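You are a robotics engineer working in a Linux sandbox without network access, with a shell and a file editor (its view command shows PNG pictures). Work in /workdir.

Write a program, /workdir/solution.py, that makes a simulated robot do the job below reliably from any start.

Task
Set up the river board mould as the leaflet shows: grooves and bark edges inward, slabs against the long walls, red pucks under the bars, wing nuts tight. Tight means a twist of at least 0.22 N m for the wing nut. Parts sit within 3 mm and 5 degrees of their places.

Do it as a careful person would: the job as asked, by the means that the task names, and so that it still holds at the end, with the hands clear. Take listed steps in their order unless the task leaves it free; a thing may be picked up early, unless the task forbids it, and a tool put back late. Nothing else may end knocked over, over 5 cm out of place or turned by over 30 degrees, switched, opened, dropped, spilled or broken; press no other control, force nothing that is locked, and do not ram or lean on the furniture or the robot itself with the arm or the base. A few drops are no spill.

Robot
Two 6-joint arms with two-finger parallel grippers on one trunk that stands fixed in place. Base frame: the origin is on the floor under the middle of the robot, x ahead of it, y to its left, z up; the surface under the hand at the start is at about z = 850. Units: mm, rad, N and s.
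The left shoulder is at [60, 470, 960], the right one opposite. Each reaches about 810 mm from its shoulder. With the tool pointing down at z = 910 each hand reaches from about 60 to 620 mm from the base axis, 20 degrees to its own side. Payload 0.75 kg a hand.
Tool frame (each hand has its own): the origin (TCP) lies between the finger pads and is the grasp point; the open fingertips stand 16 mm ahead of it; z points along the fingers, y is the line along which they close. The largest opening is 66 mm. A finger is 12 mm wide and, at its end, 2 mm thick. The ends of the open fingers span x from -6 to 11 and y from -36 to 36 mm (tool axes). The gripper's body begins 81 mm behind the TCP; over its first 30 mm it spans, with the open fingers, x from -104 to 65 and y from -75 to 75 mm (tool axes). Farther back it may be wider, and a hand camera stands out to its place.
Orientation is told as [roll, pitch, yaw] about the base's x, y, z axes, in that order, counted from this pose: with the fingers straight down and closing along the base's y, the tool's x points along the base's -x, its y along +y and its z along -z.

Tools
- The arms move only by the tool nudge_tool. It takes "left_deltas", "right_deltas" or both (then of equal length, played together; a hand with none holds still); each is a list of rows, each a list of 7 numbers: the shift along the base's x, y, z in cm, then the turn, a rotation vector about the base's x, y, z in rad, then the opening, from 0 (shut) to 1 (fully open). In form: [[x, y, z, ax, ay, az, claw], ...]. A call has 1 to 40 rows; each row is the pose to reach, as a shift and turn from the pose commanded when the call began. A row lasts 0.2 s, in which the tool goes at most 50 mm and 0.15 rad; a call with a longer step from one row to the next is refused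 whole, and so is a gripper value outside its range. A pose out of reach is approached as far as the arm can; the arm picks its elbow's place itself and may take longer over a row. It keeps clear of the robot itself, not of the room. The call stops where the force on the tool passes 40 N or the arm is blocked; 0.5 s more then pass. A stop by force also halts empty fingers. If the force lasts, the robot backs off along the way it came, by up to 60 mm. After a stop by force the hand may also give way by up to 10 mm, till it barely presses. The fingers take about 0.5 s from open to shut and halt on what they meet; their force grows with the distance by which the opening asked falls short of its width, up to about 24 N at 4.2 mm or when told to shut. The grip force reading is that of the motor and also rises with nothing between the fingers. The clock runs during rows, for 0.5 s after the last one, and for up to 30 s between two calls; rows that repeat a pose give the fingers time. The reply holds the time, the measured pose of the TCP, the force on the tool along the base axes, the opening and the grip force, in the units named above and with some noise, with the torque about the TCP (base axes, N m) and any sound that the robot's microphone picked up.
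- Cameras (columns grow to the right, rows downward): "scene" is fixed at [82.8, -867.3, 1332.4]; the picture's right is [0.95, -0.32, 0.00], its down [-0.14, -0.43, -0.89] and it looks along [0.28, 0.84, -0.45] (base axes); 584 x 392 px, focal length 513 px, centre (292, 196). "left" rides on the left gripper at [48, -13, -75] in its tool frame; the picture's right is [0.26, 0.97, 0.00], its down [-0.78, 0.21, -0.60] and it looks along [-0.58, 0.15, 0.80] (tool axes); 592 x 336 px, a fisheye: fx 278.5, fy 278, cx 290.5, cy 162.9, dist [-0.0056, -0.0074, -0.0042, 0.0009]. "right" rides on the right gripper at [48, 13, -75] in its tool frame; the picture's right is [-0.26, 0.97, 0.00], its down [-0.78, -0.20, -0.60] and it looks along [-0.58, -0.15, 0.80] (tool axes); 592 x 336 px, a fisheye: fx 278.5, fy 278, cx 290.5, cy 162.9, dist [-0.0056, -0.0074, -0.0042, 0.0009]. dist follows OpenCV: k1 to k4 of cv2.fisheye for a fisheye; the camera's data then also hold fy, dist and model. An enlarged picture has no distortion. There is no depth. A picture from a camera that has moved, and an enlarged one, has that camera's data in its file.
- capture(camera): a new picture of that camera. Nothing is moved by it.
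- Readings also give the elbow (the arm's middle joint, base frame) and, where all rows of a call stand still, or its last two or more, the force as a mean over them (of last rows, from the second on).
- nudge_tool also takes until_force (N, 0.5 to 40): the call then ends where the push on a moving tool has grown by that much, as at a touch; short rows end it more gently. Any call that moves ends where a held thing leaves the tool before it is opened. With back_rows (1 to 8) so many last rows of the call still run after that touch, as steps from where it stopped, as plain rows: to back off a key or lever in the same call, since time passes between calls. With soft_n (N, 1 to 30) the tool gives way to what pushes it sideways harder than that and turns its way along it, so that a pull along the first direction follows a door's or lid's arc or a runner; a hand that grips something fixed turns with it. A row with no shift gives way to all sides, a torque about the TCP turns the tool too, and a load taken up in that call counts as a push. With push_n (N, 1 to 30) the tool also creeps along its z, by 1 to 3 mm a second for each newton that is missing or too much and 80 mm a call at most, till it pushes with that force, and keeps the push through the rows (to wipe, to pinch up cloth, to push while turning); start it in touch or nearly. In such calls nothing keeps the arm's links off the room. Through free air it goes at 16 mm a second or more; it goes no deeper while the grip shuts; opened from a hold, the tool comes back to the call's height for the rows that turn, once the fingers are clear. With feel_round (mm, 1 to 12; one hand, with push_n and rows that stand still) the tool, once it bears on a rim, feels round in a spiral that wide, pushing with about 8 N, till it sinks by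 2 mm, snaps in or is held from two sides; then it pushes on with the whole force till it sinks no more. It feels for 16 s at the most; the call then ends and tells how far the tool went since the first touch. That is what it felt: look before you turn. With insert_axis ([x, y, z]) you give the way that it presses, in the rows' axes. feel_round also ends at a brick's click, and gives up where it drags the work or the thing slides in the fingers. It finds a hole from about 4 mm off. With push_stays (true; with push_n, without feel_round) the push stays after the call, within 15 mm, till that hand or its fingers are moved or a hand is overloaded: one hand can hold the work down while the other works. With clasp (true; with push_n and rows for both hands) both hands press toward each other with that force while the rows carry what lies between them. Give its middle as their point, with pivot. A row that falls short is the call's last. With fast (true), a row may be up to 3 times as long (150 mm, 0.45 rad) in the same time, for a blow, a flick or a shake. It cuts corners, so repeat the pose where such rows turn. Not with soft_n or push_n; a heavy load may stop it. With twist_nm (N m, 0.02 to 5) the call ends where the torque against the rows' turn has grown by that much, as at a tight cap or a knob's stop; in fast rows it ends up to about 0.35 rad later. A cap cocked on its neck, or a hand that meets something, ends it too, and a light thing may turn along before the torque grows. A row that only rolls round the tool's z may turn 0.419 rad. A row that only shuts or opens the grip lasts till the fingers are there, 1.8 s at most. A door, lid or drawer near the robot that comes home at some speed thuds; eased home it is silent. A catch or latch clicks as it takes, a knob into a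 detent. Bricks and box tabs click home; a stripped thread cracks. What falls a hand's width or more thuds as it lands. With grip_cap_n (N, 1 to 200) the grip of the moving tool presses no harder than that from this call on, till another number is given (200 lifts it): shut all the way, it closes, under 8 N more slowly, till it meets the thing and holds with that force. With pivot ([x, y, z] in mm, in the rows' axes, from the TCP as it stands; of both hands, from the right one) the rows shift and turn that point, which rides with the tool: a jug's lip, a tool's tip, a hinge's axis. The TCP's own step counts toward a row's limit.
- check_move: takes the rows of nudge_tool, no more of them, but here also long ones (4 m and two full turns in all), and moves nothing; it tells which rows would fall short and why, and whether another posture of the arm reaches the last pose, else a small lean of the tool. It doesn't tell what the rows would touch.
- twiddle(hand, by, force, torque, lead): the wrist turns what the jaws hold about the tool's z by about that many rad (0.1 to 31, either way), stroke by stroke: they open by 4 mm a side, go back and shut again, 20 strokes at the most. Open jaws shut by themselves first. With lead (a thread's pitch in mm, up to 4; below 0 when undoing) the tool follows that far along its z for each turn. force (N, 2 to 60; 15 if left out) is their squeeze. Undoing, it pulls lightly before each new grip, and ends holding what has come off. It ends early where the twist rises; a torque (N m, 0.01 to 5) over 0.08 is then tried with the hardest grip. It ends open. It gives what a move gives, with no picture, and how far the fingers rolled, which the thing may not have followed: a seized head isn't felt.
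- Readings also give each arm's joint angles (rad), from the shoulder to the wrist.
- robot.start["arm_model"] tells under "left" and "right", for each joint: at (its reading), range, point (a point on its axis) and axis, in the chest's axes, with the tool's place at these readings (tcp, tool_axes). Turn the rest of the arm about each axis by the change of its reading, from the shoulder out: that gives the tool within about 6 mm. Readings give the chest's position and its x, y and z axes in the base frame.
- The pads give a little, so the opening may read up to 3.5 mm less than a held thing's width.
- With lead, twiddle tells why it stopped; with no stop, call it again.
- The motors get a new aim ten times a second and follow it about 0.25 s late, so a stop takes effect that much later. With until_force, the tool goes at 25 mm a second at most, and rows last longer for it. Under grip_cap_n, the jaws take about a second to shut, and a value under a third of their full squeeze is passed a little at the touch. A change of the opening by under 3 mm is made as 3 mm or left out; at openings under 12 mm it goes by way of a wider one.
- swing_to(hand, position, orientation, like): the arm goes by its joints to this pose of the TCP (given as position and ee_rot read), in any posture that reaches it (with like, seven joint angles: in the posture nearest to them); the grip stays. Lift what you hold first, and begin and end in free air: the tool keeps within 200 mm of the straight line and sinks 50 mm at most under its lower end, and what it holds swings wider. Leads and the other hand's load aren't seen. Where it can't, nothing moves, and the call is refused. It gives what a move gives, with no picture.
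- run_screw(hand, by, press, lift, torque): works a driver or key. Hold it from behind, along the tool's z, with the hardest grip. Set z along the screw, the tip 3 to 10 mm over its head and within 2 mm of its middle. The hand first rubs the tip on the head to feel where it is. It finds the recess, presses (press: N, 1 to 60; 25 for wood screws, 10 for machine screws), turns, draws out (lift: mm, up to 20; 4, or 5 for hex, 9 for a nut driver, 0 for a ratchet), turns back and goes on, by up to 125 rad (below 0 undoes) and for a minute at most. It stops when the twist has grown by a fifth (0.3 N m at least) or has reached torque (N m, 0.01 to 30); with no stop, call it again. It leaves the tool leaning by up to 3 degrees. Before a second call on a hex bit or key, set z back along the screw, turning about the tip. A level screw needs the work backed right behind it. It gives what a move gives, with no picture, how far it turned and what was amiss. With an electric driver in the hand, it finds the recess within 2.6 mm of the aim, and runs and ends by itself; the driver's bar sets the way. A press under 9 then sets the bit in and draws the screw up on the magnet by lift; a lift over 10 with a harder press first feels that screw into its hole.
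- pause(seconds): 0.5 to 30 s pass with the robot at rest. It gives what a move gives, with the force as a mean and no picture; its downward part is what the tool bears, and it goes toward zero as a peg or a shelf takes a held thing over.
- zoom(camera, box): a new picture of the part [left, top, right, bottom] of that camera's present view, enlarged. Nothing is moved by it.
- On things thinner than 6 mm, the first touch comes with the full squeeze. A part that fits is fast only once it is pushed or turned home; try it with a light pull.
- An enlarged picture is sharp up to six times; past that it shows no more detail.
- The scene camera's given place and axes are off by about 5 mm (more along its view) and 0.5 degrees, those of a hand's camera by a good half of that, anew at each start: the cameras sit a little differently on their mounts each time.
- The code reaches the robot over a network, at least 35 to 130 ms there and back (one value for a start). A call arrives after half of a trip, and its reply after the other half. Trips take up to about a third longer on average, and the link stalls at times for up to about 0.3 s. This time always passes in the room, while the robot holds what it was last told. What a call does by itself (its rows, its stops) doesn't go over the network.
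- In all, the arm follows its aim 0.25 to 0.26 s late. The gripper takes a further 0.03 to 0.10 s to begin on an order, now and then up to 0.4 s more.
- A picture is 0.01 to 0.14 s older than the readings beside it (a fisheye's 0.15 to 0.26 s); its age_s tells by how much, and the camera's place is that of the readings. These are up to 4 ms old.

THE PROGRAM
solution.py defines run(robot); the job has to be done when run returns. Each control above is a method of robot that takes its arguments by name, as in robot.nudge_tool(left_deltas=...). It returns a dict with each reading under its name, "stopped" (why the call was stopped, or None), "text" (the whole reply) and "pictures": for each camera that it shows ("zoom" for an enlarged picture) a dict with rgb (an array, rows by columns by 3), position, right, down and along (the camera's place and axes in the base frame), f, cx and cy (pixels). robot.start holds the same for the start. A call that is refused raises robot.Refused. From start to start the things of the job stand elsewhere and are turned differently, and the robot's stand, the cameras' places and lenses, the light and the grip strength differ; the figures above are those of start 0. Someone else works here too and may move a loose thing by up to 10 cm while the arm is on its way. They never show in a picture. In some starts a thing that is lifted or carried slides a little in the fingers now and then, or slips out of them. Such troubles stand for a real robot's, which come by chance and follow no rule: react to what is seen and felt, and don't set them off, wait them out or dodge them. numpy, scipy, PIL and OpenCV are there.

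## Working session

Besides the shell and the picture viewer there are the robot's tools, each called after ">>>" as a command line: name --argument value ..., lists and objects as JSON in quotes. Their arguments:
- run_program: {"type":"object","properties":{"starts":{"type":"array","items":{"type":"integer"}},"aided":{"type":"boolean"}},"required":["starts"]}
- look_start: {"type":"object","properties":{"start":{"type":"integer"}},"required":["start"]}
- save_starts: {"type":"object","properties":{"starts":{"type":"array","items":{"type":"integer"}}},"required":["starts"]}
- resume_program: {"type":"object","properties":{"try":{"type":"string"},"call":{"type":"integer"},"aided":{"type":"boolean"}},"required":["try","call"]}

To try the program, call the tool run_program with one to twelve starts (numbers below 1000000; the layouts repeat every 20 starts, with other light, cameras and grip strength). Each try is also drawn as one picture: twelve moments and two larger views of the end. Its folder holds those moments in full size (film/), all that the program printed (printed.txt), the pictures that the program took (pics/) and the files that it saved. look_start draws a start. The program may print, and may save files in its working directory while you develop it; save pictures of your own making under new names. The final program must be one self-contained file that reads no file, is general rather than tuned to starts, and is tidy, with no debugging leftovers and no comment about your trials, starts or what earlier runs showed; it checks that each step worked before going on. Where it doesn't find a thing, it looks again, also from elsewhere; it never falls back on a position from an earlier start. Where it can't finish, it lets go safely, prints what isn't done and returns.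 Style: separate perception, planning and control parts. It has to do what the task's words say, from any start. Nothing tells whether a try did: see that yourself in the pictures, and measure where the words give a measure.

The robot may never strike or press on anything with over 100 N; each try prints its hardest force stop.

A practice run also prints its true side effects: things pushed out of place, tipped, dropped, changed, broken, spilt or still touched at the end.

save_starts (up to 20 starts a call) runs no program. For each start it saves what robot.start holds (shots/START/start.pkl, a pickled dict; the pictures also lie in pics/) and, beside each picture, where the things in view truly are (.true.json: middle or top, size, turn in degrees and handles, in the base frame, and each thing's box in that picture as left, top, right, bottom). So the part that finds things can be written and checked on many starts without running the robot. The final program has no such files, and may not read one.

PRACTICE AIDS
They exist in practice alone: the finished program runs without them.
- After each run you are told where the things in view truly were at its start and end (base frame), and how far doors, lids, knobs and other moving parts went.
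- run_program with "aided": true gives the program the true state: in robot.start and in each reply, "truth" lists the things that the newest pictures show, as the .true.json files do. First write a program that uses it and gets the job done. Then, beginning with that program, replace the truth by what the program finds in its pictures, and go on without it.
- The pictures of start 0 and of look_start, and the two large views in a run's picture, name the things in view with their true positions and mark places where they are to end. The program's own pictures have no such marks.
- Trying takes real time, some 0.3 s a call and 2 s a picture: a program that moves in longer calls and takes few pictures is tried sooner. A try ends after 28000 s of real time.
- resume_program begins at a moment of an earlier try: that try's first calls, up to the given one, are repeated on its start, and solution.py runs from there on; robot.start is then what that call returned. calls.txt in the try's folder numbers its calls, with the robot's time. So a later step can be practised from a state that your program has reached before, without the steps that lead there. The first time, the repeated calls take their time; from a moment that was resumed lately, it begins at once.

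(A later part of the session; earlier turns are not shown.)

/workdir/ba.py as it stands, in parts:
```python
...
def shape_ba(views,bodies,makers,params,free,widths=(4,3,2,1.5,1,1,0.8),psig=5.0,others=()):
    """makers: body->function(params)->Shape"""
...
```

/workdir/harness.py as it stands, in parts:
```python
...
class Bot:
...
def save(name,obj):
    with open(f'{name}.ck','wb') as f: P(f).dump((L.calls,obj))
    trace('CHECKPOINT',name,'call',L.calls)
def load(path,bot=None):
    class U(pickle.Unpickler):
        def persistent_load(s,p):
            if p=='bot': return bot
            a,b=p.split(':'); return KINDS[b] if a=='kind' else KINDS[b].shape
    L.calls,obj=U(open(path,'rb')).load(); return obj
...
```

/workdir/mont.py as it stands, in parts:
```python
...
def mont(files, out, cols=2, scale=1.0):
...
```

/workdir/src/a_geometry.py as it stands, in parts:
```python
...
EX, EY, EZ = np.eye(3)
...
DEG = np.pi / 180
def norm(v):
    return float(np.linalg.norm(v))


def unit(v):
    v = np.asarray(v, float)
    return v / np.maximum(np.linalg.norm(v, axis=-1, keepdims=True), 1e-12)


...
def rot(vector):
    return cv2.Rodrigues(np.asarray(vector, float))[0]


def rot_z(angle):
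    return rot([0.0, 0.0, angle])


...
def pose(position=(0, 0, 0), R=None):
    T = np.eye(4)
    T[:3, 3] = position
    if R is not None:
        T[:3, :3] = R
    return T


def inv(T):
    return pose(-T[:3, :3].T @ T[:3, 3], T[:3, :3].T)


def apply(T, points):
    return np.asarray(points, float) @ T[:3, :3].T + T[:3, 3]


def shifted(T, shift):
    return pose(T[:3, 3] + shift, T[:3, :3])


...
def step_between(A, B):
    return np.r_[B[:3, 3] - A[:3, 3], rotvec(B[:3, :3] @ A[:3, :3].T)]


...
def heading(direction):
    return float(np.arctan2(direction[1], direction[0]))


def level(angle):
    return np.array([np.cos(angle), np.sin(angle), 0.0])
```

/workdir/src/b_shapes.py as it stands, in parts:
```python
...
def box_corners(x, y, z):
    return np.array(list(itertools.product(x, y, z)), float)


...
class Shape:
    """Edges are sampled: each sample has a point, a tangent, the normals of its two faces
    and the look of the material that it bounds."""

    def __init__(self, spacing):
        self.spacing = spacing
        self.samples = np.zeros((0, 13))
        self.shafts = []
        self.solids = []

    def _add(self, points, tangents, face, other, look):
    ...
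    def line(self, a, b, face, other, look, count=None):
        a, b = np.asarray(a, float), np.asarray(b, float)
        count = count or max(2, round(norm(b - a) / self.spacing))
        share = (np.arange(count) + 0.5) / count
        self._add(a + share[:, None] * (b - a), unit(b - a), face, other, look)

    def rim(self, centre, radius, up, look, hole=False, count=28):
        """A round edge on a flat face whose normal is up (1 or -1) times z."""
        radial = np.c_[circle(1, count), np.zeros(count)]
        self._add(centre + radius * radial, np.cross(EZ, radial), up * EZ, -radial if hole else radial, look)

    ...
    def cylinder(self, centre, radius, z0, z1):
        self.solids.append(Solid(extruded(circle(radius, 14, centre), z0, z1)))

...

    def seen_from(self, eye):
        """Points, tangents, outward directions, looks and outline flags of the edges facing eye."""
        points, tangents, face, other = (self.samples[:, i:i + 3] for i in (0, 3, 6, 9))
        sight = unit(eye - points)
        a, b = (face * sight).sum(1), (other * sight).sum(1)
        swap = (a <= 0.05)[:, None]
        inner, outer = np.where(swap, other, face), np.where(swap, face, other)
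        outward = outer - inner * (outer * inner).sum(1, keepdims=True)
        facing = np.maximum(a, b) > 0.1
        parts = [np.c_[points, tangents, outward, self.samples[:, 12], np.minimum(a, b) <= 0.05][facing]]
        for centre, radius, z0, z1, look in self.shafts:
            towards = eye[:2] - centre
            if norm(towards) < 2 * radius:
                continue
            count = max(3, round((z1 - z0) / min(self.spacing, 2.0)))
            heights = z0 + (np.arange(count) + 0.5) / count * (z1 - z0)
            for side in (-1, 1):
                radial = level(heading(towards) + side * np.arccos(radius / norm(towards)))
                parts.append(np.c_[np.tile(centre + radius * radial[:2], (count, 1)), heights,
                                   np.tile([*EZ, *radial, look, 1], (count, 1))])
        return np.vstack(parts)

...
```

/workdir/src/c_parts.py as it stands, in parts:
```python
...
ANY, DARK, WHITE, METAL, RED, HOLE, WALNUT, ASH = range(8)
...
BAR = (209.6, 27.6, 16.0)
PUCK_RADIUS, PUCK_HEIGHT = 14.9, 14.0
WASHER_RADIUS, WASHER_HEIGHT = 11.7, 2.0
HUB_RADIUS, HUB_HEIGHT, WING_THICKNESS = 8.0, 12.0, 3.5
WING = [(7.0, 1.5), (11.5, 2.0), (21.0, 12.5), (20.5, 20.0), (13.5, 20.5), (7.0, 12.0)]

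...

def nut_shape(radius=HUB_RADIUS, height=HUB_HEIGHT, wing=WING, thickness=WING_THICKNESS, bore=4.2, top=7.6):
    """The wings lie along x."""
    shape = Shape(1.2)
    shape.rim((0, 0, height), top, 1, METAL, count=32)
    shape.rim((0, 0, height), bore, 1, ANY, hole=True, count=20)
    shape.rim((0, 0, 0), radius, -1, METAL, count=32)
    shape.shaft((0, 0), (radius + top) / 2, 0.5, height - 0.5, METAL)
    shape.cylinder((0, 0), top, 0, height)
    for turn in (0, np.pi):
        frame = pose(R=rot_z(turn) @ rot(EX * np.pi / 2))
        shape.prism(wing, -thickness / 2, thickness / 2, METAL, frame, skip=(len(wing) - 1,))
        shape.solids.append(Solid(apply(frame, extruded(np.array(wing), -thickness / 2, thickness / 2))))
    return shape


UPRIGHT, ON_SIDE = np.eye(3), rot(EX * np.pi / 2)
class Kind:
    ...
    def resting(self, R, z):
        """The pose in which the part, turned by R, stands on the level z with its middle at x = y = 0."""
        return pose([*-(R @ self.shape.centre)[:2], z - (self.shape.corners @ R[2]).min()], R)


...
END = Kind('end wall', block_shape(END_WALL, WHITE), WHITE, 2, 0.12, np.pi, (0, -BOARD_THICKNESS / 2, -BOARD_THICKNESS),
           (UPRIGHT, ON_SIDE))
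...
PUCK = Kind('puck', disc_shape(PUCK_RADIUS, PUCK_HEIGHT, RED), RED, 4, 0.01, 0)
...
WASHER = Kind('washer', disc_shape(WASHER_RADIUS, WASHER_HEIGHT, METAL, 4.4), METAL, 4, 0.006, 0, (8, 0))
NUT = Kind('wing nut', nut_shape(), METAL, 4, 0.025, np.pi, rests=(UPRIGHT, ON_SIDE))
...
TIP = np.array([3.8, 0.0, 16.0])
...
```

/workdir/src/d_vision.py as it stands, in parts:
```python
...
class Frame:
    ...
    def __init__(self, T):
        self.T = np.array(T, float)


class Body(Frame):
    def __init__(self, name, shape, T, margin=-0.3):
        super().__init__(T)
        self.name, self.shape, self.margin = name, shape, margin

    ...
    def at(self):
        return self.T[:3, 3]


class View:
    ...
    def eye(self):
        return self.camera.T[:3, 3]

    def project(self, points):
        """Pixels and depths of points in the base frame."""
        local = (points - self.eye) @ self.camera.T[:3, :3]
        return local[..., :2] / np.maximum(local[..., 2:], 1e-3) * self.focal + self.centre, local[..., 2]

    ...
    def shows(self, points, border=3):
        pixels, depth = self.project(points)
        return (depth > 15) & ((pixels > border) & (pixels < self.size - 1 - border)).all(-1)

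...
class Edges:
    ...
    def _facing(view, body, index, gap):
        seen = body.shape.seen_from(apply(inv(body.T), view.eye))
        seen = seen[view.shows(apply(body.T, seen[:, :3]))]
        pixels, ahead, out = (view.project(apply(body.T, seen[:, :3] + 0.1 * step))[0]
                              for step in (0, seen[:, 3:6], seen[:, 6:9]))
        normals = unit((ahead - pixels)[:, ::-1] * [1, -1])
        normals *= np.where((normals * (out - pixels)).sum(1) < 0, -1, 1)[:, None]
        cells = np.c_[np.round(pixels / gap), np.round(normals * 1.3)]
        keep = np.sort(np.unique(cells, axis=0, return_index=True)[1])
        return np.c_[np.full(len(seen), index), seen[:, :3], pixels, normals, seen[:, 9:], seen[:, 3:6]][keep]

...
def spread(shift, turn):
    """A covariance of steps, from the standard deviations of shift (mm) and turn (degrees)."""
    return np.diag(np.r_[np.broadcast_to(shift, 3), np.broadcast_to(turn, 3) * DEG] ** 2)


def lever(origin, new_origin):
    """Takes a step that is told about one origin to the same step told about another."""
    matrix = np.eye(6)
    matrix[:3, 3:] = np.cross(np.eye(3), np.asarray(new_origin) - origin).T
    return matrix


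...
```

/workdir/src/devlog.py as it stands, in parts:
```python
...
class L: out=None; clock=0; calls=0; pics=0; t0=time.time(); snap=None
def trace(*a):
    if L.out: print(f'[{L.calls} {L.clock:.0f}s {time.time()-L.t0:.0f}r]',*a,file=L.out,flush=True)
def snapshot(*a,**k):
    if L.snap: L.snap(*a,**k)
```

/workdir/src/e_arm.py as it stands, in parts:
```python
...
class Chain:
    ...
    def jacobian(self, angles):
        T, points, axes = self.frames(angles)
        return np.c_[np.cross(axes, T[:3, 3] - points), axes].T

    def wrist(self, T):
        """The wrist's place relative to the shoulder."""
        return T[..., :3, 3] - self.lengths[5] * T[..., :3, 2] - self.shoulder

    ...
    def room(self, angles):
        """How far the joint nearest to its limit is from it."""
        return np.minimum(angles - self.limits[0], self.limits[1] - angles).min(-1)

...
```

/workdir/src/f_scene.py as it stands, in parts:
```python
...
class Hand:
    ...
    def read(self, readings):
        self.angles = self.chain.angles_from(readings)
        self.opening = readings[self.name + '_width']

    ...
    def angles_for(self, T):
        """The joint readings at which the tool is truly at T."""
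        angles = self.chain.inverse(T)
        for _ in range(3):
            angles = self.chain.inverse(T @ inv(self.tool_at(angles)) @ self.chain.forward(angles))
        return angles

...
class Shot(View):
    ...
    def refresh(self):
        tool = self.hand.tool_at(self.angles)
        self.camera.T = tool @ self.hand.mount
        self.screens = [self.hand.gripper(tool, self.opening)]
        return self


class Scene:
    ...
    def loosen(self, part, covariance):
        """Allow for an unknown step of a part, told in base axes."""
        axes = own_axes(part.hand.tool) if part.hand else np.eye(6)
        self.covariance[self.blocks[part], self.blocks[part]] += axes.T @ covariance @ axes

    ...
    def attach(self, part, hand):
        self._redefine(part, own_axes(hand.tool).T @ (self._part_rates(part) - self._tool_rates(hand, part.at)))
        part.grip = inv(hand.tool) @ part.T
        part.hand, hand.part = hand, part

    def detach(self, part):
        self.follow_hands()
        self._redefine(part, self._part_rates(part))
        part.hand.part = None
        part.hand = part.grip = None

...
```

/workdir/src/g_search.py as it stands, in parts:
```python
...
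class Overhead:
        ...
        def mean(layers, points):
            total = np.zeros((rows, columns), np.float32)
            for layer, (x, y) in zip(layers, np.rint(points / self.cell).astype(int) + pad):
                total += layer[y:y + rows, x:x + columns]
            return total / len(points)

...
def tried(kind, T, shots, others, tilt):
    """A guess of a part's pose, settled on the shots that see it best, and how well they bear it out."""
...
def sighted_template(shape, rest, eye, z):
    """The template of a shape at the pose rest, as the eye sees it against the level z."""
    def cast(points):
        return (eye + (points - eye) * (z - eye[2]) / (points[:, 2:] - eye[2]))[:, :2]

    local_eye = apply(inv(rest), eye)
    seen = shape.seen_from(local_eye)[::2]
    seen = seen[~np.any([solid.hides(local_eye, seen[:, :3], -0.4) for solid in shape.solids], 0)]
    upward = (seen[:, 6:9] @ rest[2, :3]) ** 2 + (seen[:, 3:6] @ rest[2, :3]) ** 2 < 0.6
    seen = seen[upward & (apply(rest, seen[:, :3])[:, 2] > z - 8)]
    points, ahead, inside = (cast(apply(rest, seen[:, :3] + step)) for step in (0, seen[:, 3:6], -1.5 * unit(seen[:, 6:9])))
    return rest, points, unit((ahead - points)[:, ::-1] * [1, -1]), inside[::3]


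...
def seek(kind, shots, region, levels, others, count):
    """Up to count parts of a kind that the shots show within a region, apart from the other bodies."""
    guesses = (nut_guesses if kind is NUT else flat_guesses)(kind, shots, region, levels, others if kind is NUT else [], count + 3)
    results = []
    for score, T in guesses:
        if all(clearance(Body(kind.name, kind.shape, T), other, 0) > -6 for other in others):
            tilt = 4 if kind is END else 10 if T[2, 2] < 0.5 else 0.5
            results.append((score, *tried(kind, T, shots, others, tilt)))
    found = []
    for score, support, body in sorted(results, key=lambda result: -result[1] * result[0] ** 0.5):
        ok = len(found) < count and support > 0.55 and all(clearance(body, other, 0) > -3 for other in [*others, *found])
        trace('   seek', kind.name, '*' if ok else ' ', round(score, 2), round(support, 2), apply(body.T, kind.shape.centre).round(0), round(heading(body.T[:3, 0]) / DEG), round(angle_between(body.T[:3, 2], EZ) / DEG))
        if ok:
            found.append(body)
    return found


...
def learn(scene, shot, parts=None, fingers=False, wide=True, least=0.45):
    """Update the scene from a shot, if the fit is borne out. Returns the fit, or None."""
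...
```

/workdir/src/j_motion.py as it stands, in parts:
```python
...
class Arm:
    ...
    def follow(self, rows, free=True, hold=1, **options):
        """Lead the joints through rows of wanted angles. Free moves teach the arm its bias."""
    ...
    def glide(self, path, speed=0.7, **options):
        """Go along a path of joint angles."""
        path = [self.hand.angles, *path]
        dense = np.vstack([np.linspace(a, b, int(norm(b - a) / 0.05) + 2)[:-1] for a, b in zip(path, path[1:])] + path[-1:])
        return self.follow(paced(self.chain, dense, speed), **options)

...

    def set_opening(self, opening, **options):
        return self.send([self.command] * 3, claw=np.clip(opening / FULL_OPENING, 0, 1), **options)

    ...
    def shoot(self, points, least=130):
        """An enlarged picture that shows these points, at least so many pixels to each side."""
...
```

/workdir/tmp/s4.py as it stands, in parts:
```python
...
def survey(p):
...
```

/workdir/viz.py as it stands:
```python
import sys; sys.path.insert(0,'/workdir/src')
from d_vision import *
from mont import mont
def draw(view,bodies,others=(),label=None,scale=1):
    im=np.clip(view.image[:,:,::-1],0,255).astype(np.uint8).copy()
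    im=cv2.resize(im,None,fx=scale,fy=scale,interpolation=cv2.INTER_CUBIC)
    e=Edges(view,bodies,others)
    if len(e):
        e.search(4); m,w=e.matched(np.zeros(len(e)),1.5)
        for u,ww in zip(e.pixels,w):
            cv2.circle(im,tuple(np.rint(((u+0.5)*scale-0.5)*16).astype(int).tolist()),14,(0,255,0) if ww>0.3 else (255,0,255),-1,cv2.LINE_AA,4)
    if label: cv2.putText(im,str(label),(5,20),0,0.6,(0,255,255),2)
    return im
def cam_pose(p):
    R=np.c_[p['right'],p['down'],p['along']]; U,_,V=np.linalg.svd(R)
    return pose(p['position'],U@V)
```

```bash
cd /workdir; cat > tmp/n1.py <<'E'
import sys; sys.path.insert(0,'/workdir')
from harness import *
from k_survey import *
from ba import shape_ba
from viz import draw,mont
L.out=sys.stdout
sv,shots,leaf=load('runs/012_start0/close.ck'); sc=sv.scene
sc.parts=[p for p in sc.parts if p.kind is not NUT]
for s in shots: learn(sc,s,[p for p in sc.parts if p.kind in (WASHER,PUCK)],fingers=True)
[s.refresh() for s in shots]
L.out=None
region=apply(sv.plate.T,box_corners((420,490),(-110,240),(0,)))
import g_search
nuts=seek(NUT,shots,region,[862.],sc.parts,4)
if len(nuts)<4:
    T=pose((0,0,0)); c=np.array([477,-436,0.])
    best=max((tried(NUT,shifted(NUT.resting(rot_z(y*DEG)@ON_SIDE@rot_z(r*DEG),862),c),shots,[],10) for y in (175,180,185) for r in (-15,0,15)),key=lambda t:t[0]); print(best[0]); nuts.append(best[1])
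P=dict(r=8,top=7.6,h=12,bore=4.2,t=3.5,x0=7,z0=1.5,x1=11.5,z1=2,x2=21,z2=12.5,x3=20.5,z3=20,x4=13.5,z4=20.5,z5=12)
def mk(p): return nut_shape(p['r'],p['h'],[(7,p['z0']),(p['x1'],p['z1']),(p['x2'],p['z2']),(p['x3'],p['z3']),(p['x4'],p['z4']),(7,p['z5'])],p['t'],p['bore'],p['top'])
free={s.camera:spread(0.4,0.1) for s in shots}
for n in nuts: free[n]=spread([2,2,0.05],[0.1,0.1,5]) if n.T[2,2]>.5 else spread(2,10)
shape_ba(shots,nuts,{n:mk for n in nuts},P,free,widths=(4,3,2,2,1.5,1.5,1,1),psig=1.5)
for n in nuts: print(apply(n.T,n.shape.centre),n.T[2,:3],apply(n.T,n.shape.corners)[:,2].min())
ims=[]
for s in shots:
    im=draw(s,nuts,scale=2); c=(s.project(np.mean([n.at for n in nuts if s.shows(n.at,80)],0))[0]*2).astype(int); c=np.clip(c,180,1000)
    ims.append(im[c[1]-180:c[1]+180,c[0]-180:c[0]+180])
mont(ims[:8],'tmp/a.png',4,1.1)
E
rm tmp/a.png; python3 tmp/n1.py 2>&1 | tail -16
```

```text
numpy/_core/_methods.py:144: RuntimeWarning: invalid value encountered in scalar divide
  ret = ret.dtype.type(ret / rcount)
/workdir/tmp/n1.py:26: RuntimeWarning: invalid value encountered in cast
  im=draw(s,nuts,scale=2); c=(s.project(np.mean([n.at for n in nuts if s.shows(n.at,80)],0))[0]*2).astype(int); c=np.clip(c,180,1000)
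0.568711106132887
4 0.589 r=7.92 top=7.98 h=11.63 bore=4.01 t=2.77 x0=7.00 z0=1.71 x1=11.87 z1=2.30 x2=20.38 z2=12.29 x3=20.27 z3=20.23 x4=12.75 z4=20.43 z5=10.96
3 0.581 r=7.87 top=7.91 h=11.64 bore=3.88 t=2.64 x0=7.00 z0=1.63 x1=12.06 z1=2.44 x2=20.37 z2=12.27 x3=20.18 z3=20.20 x4=12.80 z4=20.32 z5=10.84
2 0.535 r=7.91 top=8.00 h=11.64 bore=3.79 t=2.61 x0=7.00 z0=1.54 x1=12.12 z1=2.47 x2=20.30 z2=12.21 x3=20.28 z3=20.21 x4=12.73 z4=20.28 z5=10.74
2 0.541 r=7.87 top=7.94 h=11.65 bore=3.78 t=2.62 x0=7.00 z0=1.49 x1=12.14 z1=2.49 x2=20.29 z2=12.21 x3=20.30 z3=20.22 x4=12.72 z4=20.30 z5=10.67
1.5 0.487 r=7.86 top=7.97 h=11.64 bore=3.72 t=2.63 x0=7.00 z0=1.41 x1=12.18 z1=2.51 x2=20.28 z2=12.21 x3=20.29 z3=20.23 x4=12.72 z4=20.27 z5=10.69
1.5 0.493 r=7.84 top=7.96 h=11.65 bore=3.67 t=2.58 x0=7.00 z0=1.41 x1=12.19 z1=2.52 x2=20.27 z2=12.20 x3=20.30 z3=20.24 x4=12.73 z4=20.29 z5=10.69
1 0.426 r=7.72 top=7.93 h=11.65 bore=3.65 t=2.60 x0=7.00 z0=1.31 x1=11.40 z1=2.46 x2=20.26 z2=12.27 x3=20.20 z3=20.28 x4=12.80 z4=20.30 z5=10.85
1 0.426 r=7.72 top=7.96 h=11.65 bore=3.64 t=2.62 x0=7.00 z0=1.32 x1=12.14 z1=2.53 x2=20.24 z2=12.23 x3=20.15 z3=20.27 x4=12.79 z4=20.29 z5=10.91
sd r=0.29 top=0.28 h=0.16 bore=0.26 t=0.44 x0=1.50 z0=0.37 x1=0.36 z1=0.32 x2=0.18 z2=0.29 x3=0.21 z3=0.24 x4=0.19 z4=0.21 z5=0.33
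[ 475.87 -436.21  870.6 ] [-0.    1.    0.03] 862.292663096468
[ 475.87 -436.21  870.6 ] [0.   1.   0.03] 862.2857507817714
```

View /workdir/tmp/a.png

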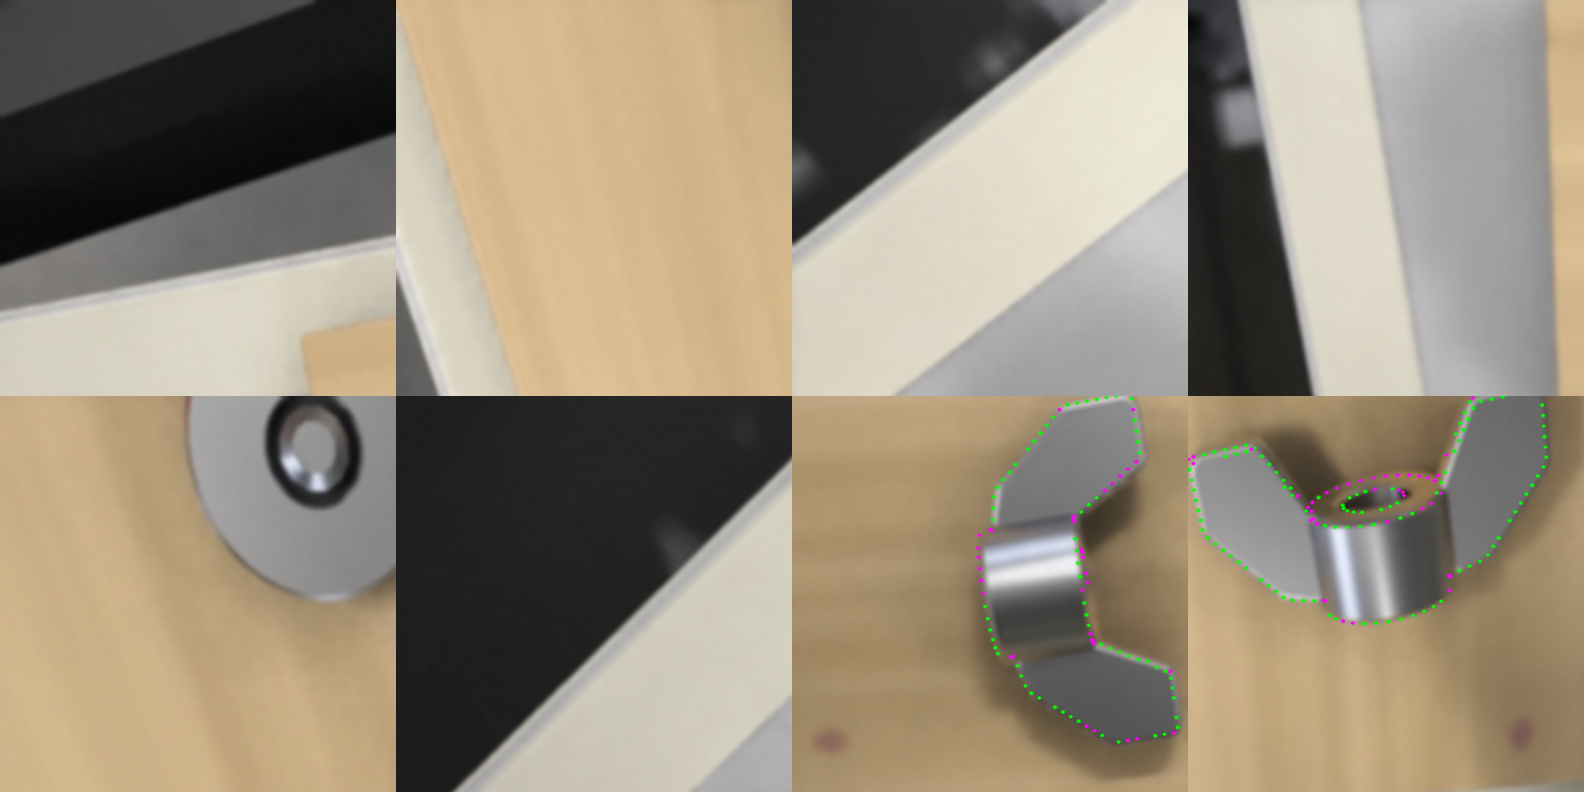

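```bash
cd /workdir; python3 - <<'E'
s=open('tmp/n1.py').read()
s=s.replace("sc.parts=[p for p in sc.parts if p.kind is not NUT]","old=[p for p in sc.parts if p.kind is NUT]; sc.parts=[p for p in sc.parts if p.kind is not NUT]")
s=s.replace("L.out=None\n","")
s=s.replace("if len(nuts)<4:","nuts=[Body('n',NUT.shape,p.T) for p in old]\nif len(nuts)<4:")
s=s.replace("P=dict(r=8,top=7.6,h=12,bore=4.2,t=3.5,x0=7,z0=1.5,x1=11.5,z1=2,x2=21,z2=12.5,x3=20.5,z3=20,x4=13.5,z4=20.5,z5=12)","P=dict(r=8,top=7.9,h=11.7,bore=4.0,t=3.5,z0=1.4,x1=12.2,z1=2.5,x2=20.3,z2=12.2,x3=20.2,z3=20.3,x4=12.8,z4=20.3,z5=10.8)")
open('tmp/n1.py','w').write(s)
E
rm tmp/a.png; python3 tmp/n1.py 2>&1 | cut -c1-150| grep -v "^[234] "
```

```text
[66 0s 1r]    learn right 0.77 160 [-0.2  0.  -0.3 -0.   0.   0. ]
[66 0s 1r]    learn right 0.74 92 [ 0.2 -0.1  0.   0.  -0.  -0. ]
[66 0s 1r]    learn right 0.79 172 [-0.5 -0.1  0.   0.   0.   0. ]
[66 0s 1r]    learn right 0.75 187 [ 0.   0.2 -0.   0.   0.  -0. ]
[66 0s 1r]    learn right 0.81 110 [ 0.2 -0.  -0.  -0.  -0.  -0. ]
[66 0s 1r]    learn right 0.87 226 [ 0.1 -0.  -0.1 -0.   0.  -0. ]
[66 0s 1r]    learn right 0.68 151 [ 0.1  0.1 -0.1  0.  -0.  -0. ]
[66 0s 1r]    learn right 0.66 97 [0.  0.2 0.  0.  0.  0. ]
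[66 0s 1r]    learn right 0.92 149 [ 0.1  0.  -0.1 -0.  -0.  -0. ]
[66 0s 3r]    seek wing nut   0.86 0.54 [ 355. -438.  870.] -126 91
[66 0s 3r]    seek wing nut * 0.78 0.56 [ 476. -436.  870.] -179 88
[66 0s 3r]    seek wing nut   0.74 0.48 [ 263. -424.  872.] 84 0
[66 0s 3r]    seek wing nut   0.76 0.47 [ 333. -432.  872.] 84 0
[66 0s 3r]    seek wing nut   0.64 0.2 [ 341. -439.  870.] 137 88
[66 0s 3r]    seek wing nut   0.43 0.2 [ 345. -423.  871.] 13 89
[66 0s 3r]    seek wing nut   0.33 0.17 [ 352. -424.  869.] -29 87
[66 0s 3r]    seek wing nut   0.29 0.18 [ 259. -439.  870.] 94 82
[66 0s 3r]    seek wing nut   0.53 0.12 [ 358. -439.  872.] 16 0
[66 0s 3r]    seek wing nut   0.42 0.14 [ 476. -441.  872.] 28 0
[66 0s 3r]    seek wing nut   0.49 0.12 [ 343. -444.  872.] 147 0
[66 0s 3r]    seek wing nut   0.38 0.14 [ 362. -422.  872.] 52 0
[66 0s 3r]    seek wing nut   0.34 0.12 [ 343. -444.  872.] 38 0
[66 0s 3r]    seek wing nut   0.33 0.1 [ 492. -434.  872.] 34 0
0.568711106132887
1.5 0.427 r=8.38 top=7.93 h=11.58 bore=4.93 t=3.31 z0=1.38 x1=12.62 z1=2.90 x2=20.37 z2=12.08 x3=20.09 z3=20.48 x4=12.27 z4=20.29 z5=10.24
1.5 0.43 r=8.38 top=7.92 h=11.57 bore=4.93 t=3.27 z0=1.40 x1=12.63 z1=2.93 x2=20.37 z2=12.07 x3=20.07 z3=20.50 x4=12.27 z4=20.29 z5=10.18
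1 0.371 r=8.40 top=7.92 h=11.52 bore=4.94 t=3.26 z0=1.34 x1=12.75 z1=2.92 x2=20.38 z2=12.02 x3=20.11 z3=20.47 x4=12.25 z4=20.28 z5=10.80
1 0.377 r=8.41 top=7.92 h=11.53 bore=4.94 t=3.27 z0=1.33 x1=12.75 z1=2.91 x2=20.39 z2=12.01 x3=20.13 z3=20.45 x4=12.23 z4=20.29 z5=10.12
sd r=0.16 top=0.04 h=0.14 bore=0.05 t=0.08 z0=0.30 x1=0.29 z1=0.29 x2=0.13 z2=0.25 x3=0.11 z3=0.19 x4=0.09 z4=0.16 z5=0.27
[ 332.89 -431.5   872.23] [-0. -0.  1.] 862.0069127726567
[ 262.81 -424.05  872.22] [ 0. -0.  1.] 861.9981178486394
[ 354.85 -437.6   869.86] [ 0.03  1.   -0.02] 861.9182932220053
[ 476.23 -436.34  870.12] [-0.    1.   -0.01] 862.1911139641209
```

View /workdir/tmp/a.png

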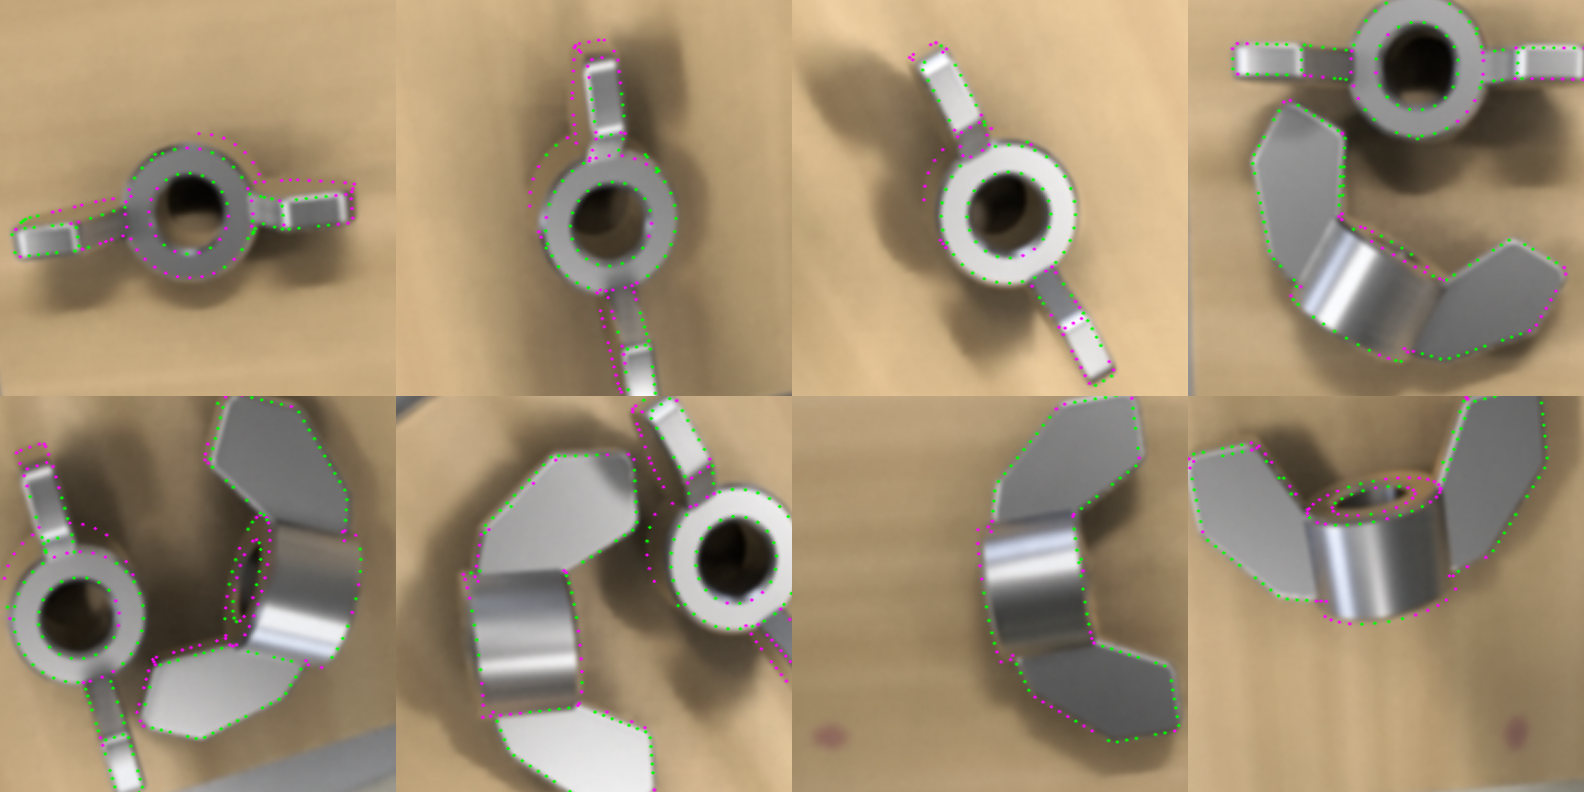

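```bash
cd /workdir; python3 - <<'E'
s=open('src/b_shapes.py').read()
s=s.replace('''    def __init__(self, spacing):
        self.spacing = spacing''','''    def __init__(self, spacing, shiny=False):
        self.spacing, self.shiny = spacing, shiny''')
s=s.replace('''    and the look of the material that it bounds."""''','''    and the look of the material that it bounds. The sides of a shiny shape mirror what it stands
    on, so only the edges of its upward faces show."""''')
s=s.replace("def seen_from(self, eye):","def seen_from(self, eye, up=EZ):")
s=s.replace("        facing = np.maximum(a, b) > 0.1\n","        facing = ((a > 0.1) & ((face @ up > 0.35) | (not self.shiny))) | ((b > 0.1) & ((other @ up > 0.35) | (not self.shiny)))\n")
open('src/b_shapes.py','w').write(s)
s=open('src/d_vision.py').read()
s=s.replace("body.shape.seen_from(apply(inv(body.T), view.eye))","body.shape.seen_from(apply(inv(body.T), view.eye), body.T[2, :3])")
open('src/d_vision.py','w').write(s)
s=open('src/c_parts.py').read()
s=s.replace("HUB_RADIUS, HUB_HEIGHT, WING_THICKNESS = 8.0, 12.0, 3.5","HUB_RADIUS, HUB_HEIGHT, WING_THICKNESS = 8.0, 11.7, 3.3")
s=s.replace("WING = [(7.0, 1.5), (11.5, 2.0), (21.0, 12.5), (20.5, 20.0), (13.5, 20.5), (7.0, 12.0)]","WING = [(7.0, 1.4), (12.5, 2.8), (20.35, 12.1), (20.2, 20.4), (12.5, 20.3), (7.0, 10.5)]")
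a=s.index('def nut_shape'); b=s.index('    for turn in (0, np.pi):')
s=s[:a]+'''def nut_shape(radius=HUB_RADIUS, height=HUB_HEIGHT, wing=WING, thickness=WING_THICKNESS, bore=4.9):
    """The wings lie along x."""
    shape = Shape(1.2, shiny=True)
    shape.rim((0, 0, height), radius, 1, METAL, count=32)
    shape.rim((0, 0, height), bore, 1, ANY, hole=True, count=20)
    shape.rim((0, 0, 0), radius, -1, METAL, count=32)
    shape.cylinder((0, 0), radius, 0, height)
'''+s[b:]
s=s.replace("PUCK_RADIUS, PUCK_HEIGHT = 14.9, 14.0","PUCK_RADIUS, PUCK_HEIGHT, PUCK_Y = 14.9, 14.0, 53.5")
open('src/c_parts.py','w').write(s)
s=open('src/g_search.py').read()
s=s.replace("seen = shape.seen_from(local_eye)[::2]","seen = shape.seen_from(local_eye, rest[2, :3])[::2]")
a=s.index("    upward = (seen"); b=s.index("    points, ahead, inside")
s=s[:a]+s[b:]
s=s.replace("tilt = 4 if kind is END else 10 if T[2, 2] < 0.5 else 0.5","tilt = 4 if kind is END or T[2, 2] < 0.5 else 0.5")
open('src/g_search.py','w').write(s)
s=open('src/j_motion.py').read()
s=s.replace('''    def set_opening(''','''    def home_in(self, T, tolerance=0.5, tries=6, point=TIP):
        """Bring a point of the tool over its place at the pose T. Small misses are left to the wrist."""
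        for attempt in range(tries + 1):
            tool = self.hand.tool
            miss = lever(tool[:3, 3], apply(tool, point)) @ step_between(tool, T)
            trace('      home', attempt, miss[:3], miss[3:] / DEG)
            if attempt == tries or (norm(miss[:2]) < tolerance and abs(miss[2]) < 2.5 and norm(miss[3:]) < 1.5 * DEG):
                return norm(miss[:2])
            if norm(miss[:2]) > 3 or abs(miss[2]) > 2.5 or norm(miss[3:]) > 1.5 * DEG:
                step = self.hand.angles_for(T) - self.hand.angles
            else:
                rates = (lever(tool[:3, 3], apply(tool, point)) @ self.chain.jacobian(self.hand.angles))[[0, 1, 5], 3:]
                rates, wanted = rates * [[1], [1], [80]], miss[[0, 1, 5]] * [1, 1, 80]
                step = np.r_[0, 0, 0, np.linalg.solve(rates.T @ rates + np.eye(3) * 20 ** 2, rates.T @ wanted)]
            before = self.hand.angles
            self.follow([self.hand.angles + step], hold=1)
            trace('         step', step * 1e3, (self.hand.angles - before) * 1e3)

    def set_opening(''')
open('src/j_motion.py','w').write(s)
E
cat > exp.py <<'E'
from harness import *
from k_survey import *
def grasp(point,closing,approach):
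    z=unit(approach); y=unit(np.array(closing)-z*np.dot(closing,z)); R=np.c_[np.cross(y,z),y,z]
    return pose(np.array(point)-R@TIP,R)
def look(a,points,label,least=120,parts=None):
    s=a.shoot(points,least); f=learn(a.scene,s,parts,fingers=True,least=0.3); s.refresh(); snapshot(s,a.scene.parts+s.screens,label); return s
def state(a,label=''):
    r=a.reply; n=a.hand.name; trace(label,'tip',apply(a.hand.tool,TIP),'w',r[n+'_width'],'ff',r[n+'_finger_force'],'F',r[n+'_force'],'M',r[n+'_moment'],'lead',(a.command-a.hand.angles-a.bias)*1e3)
def pp(p): return f'{p.name} {p.at} yaw {heading(p.T[:3,0])/DEG:.1f} z {p.T[:3,2]/DEG}'
def hover(a,T,h=60,op=None):
    if op: a.claw=op/66
    up=shifted(a.hand.tool,[0,0,max(0,1010-a.hand.tool[2,3])]); path=[a.hand.angles_for(up)] if a.chain.room(a.hand.angles_for(up))>0 else []
    a.glide(path+[a.hand.angles_for(shifted(T,[0,0,h+30])),a.hand.angles_for(shifted(T,[0,0,h]))],hold=2)
E
cat > solution.py <<'E'
import sys; sys.path.insert(0,'/workdir')
from exp import *
def run(robot):
    robot=Bot(robot); sv=load('/workdir/runs/012_start0/survey.ck',robot); sc=sv.scene; a=sv.arms[1]; h=a.hand
    for hand,arm in zip(sc.hands,sv.arms): hand.read(robot.start)
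    w=min((p for p in sc.parts if p.kind is WASHER),key=lambda p:p.at[0]); M=sv.plate.T
    G=lambda dz: grasp(w.at+[0,0,dz],level(84*DEG),-EZ)
    hover(a,G(0),50,36); look(a,w.at,'hover'); trace(pp(w))
    a.line(G(10)); a.home_in(G(10)); look(a,w.at,'near'); trace(pp(w))
    a.line(G(-2),0.08); a.home_in(G(-2)); state(a,'down'); a.set_opening(0); state(a,'shut')
    sc.attach(w,h); sc.loosen(w,spread([1.5,1.5,0.5],2)); look(a,w.at,'shut')
    a.line(shifted(h.tool,[0,0,40])); sc.loosen(w,spread(1,4)); look(a,w.at,'lifted'); state(a,'lifted'); trace('grip',w.grip[:3,3],w.grip[:3,2]/DEG)
    P=lambda dz: pose(apply(M,(60,-30,dz)),w.T[:3,:3])@inv(w.grip)
    hover(a,P(0),30); look(a,w.at,'over plate'); a.line(P(5),0.1); a.home_in(P(5)); 
    for dz in (3,1.5,0,-1.5):
        a.follow([h.angles_for(P(dz))],free=False); state(a,f'lower {dz}'); trace(pp(w))
    a.set_opening(34); sc.detach(w); state(a,'open'); a.line(shifted(h.tool,[0,0,25])); sc.loosen(w,spread(1.5,3)); look(a,w.at,'put'); trace(pp(w))
    for lean in (0,20):
        G=lambda dz: grasp(w.at+[0,0,dz+(1.7 if lean else 0)]-level(57*DEG)*(3 if lean else 0)*-1,level(147*DEG),rot(level(147*DEG)*-lean*DEG)@-EZ)
        a.line(G(12)); a.home_in(G(12)); look(a,w.at,'again'); a.line(G(4),0.08); a.home_in(G(4))
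        for dz in (2,0.5,-1):
            a.follow([h.angles_for(G(dz))],free=False); state(a,f'lower {dz}')
        a.set_opening(0); state(a,'shut'); look(a,w.at,'flat shut'); T=h.tool
        sc.attach(w,h); a.line(shifted(h.tool,[0,0,20])); sc.loosen(w,spread(1.5,4)); look(a,w.at,'flat lifted'); state(a,'lifted'); trace('grip',w.grip[:3,3],w.grip[:3,2]/DEG,pp(w))
        a.line(shifted(T,[0,0,1]),0.08); a.set_opening(34); sc.detach(w); a.line(shifted(h.tool,[0,0,25])); sc.loosen(w,spread(1.5,3)); look(a,w.at,'put'); trace(pp(w))
    save('w',sv)
E
```

```text
(no output)
```

>>> resume_program --try "012_start0" --call 41

```text
start 0: the program ran to its end; ended at 165 s after 65 calls; force stops 0; side effects: none; picture: runs/013_start0/film.png
truly, at the start (base frame, mm): long mould wall middle [527.0, 10.0, 882.0], turned -96.0 degrees; end wall middle [379.0, 487.0, 882.0], turned -62.0 degrees; clamp bar middle [390.0, -199.0, 870.0], turned -96.0 degrees; long mould wall middle [586.0, 4.0, 882.0], turned 84.0 degrees; end wall middle [566.0, 546.0, 876.0], turned -59.0 degrees; clamp bar middle [384.0, -259.0, 870.0], turned -96.0 degrees; walnut slab middle [455.0, 250.0, 874.0], turned 174.0 degrees; ash slab middle [465.0, 341.0, 874.0], turned 174.0 degrees; pressure puck middle [283.0, -309.0, 869.0], turned -96.0 degrees; wide washer middle [278.0, -361.0, 871.0], turned -96.0 degrees; pressure puck middle [353.0, -316.0, 869.0], turned -96.0 degrees; wide washer middle [347.0, -368.0, 871.0], turned -96.0 degrees; pressure puck middle [433.0, -328.0, 869.0], turned 84.0 degrees; wide washer middle [417.0, -375.0, 871.0], turned -96.0 degrees; pressure puck middle [546.0, -366.0, 869.0], turned -24.0 degrees; wide washer middle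 [487.0, -383.0, 871.0], turned -96.0 degrees
truly, at the end (base frame, mm): long mould wall middle [527.0, 10.0, 882.0], turned -96.0 degrees; end wall middle [379.0, 487.0, 882.0], turned -62.0 degrees; clamp bar middle [390.0, -199.0, 870.0], turned -96.0 degrees; long mould wall middle [586.0, 4.0, 882.0], turned 84.0 degrees; end wall middle [566.0, 546.0, 876.0], turned -59.0 degrees; clamp bar middle [384.0, -259.0, 870.0], turned -96.0 degrees; walnut slab middle [455.0, 250.0, 874.0], turned 174.0 degrees; ash slab middle [465.0, 341.0, 874.0], turned 174.0 degrees; pressure puck middle [283.0, -309.0, 869.0], turned -96.0 degrees; wide washer middle [340.0, -24.0, 880.0], turned -87.0 degrees; pressure puck middle [353.0, -316.0, 869.0], turned -96.0 degrees; wide washer middle [347.0, -368.0, 871.0], turned -96.0 degrees; pressure puck middle [433.0, -328.0, 869.0], turned 84.0 degrees; wide washer middle [417.0, -376.0, 871.0], turned -96.0 degrees; pressure puck middle [546.0, -366.0, 869.0], turned -24.0 degrees; wide washer middle [487.0, -383.0, 871.0], turned -96.0 degrees
```

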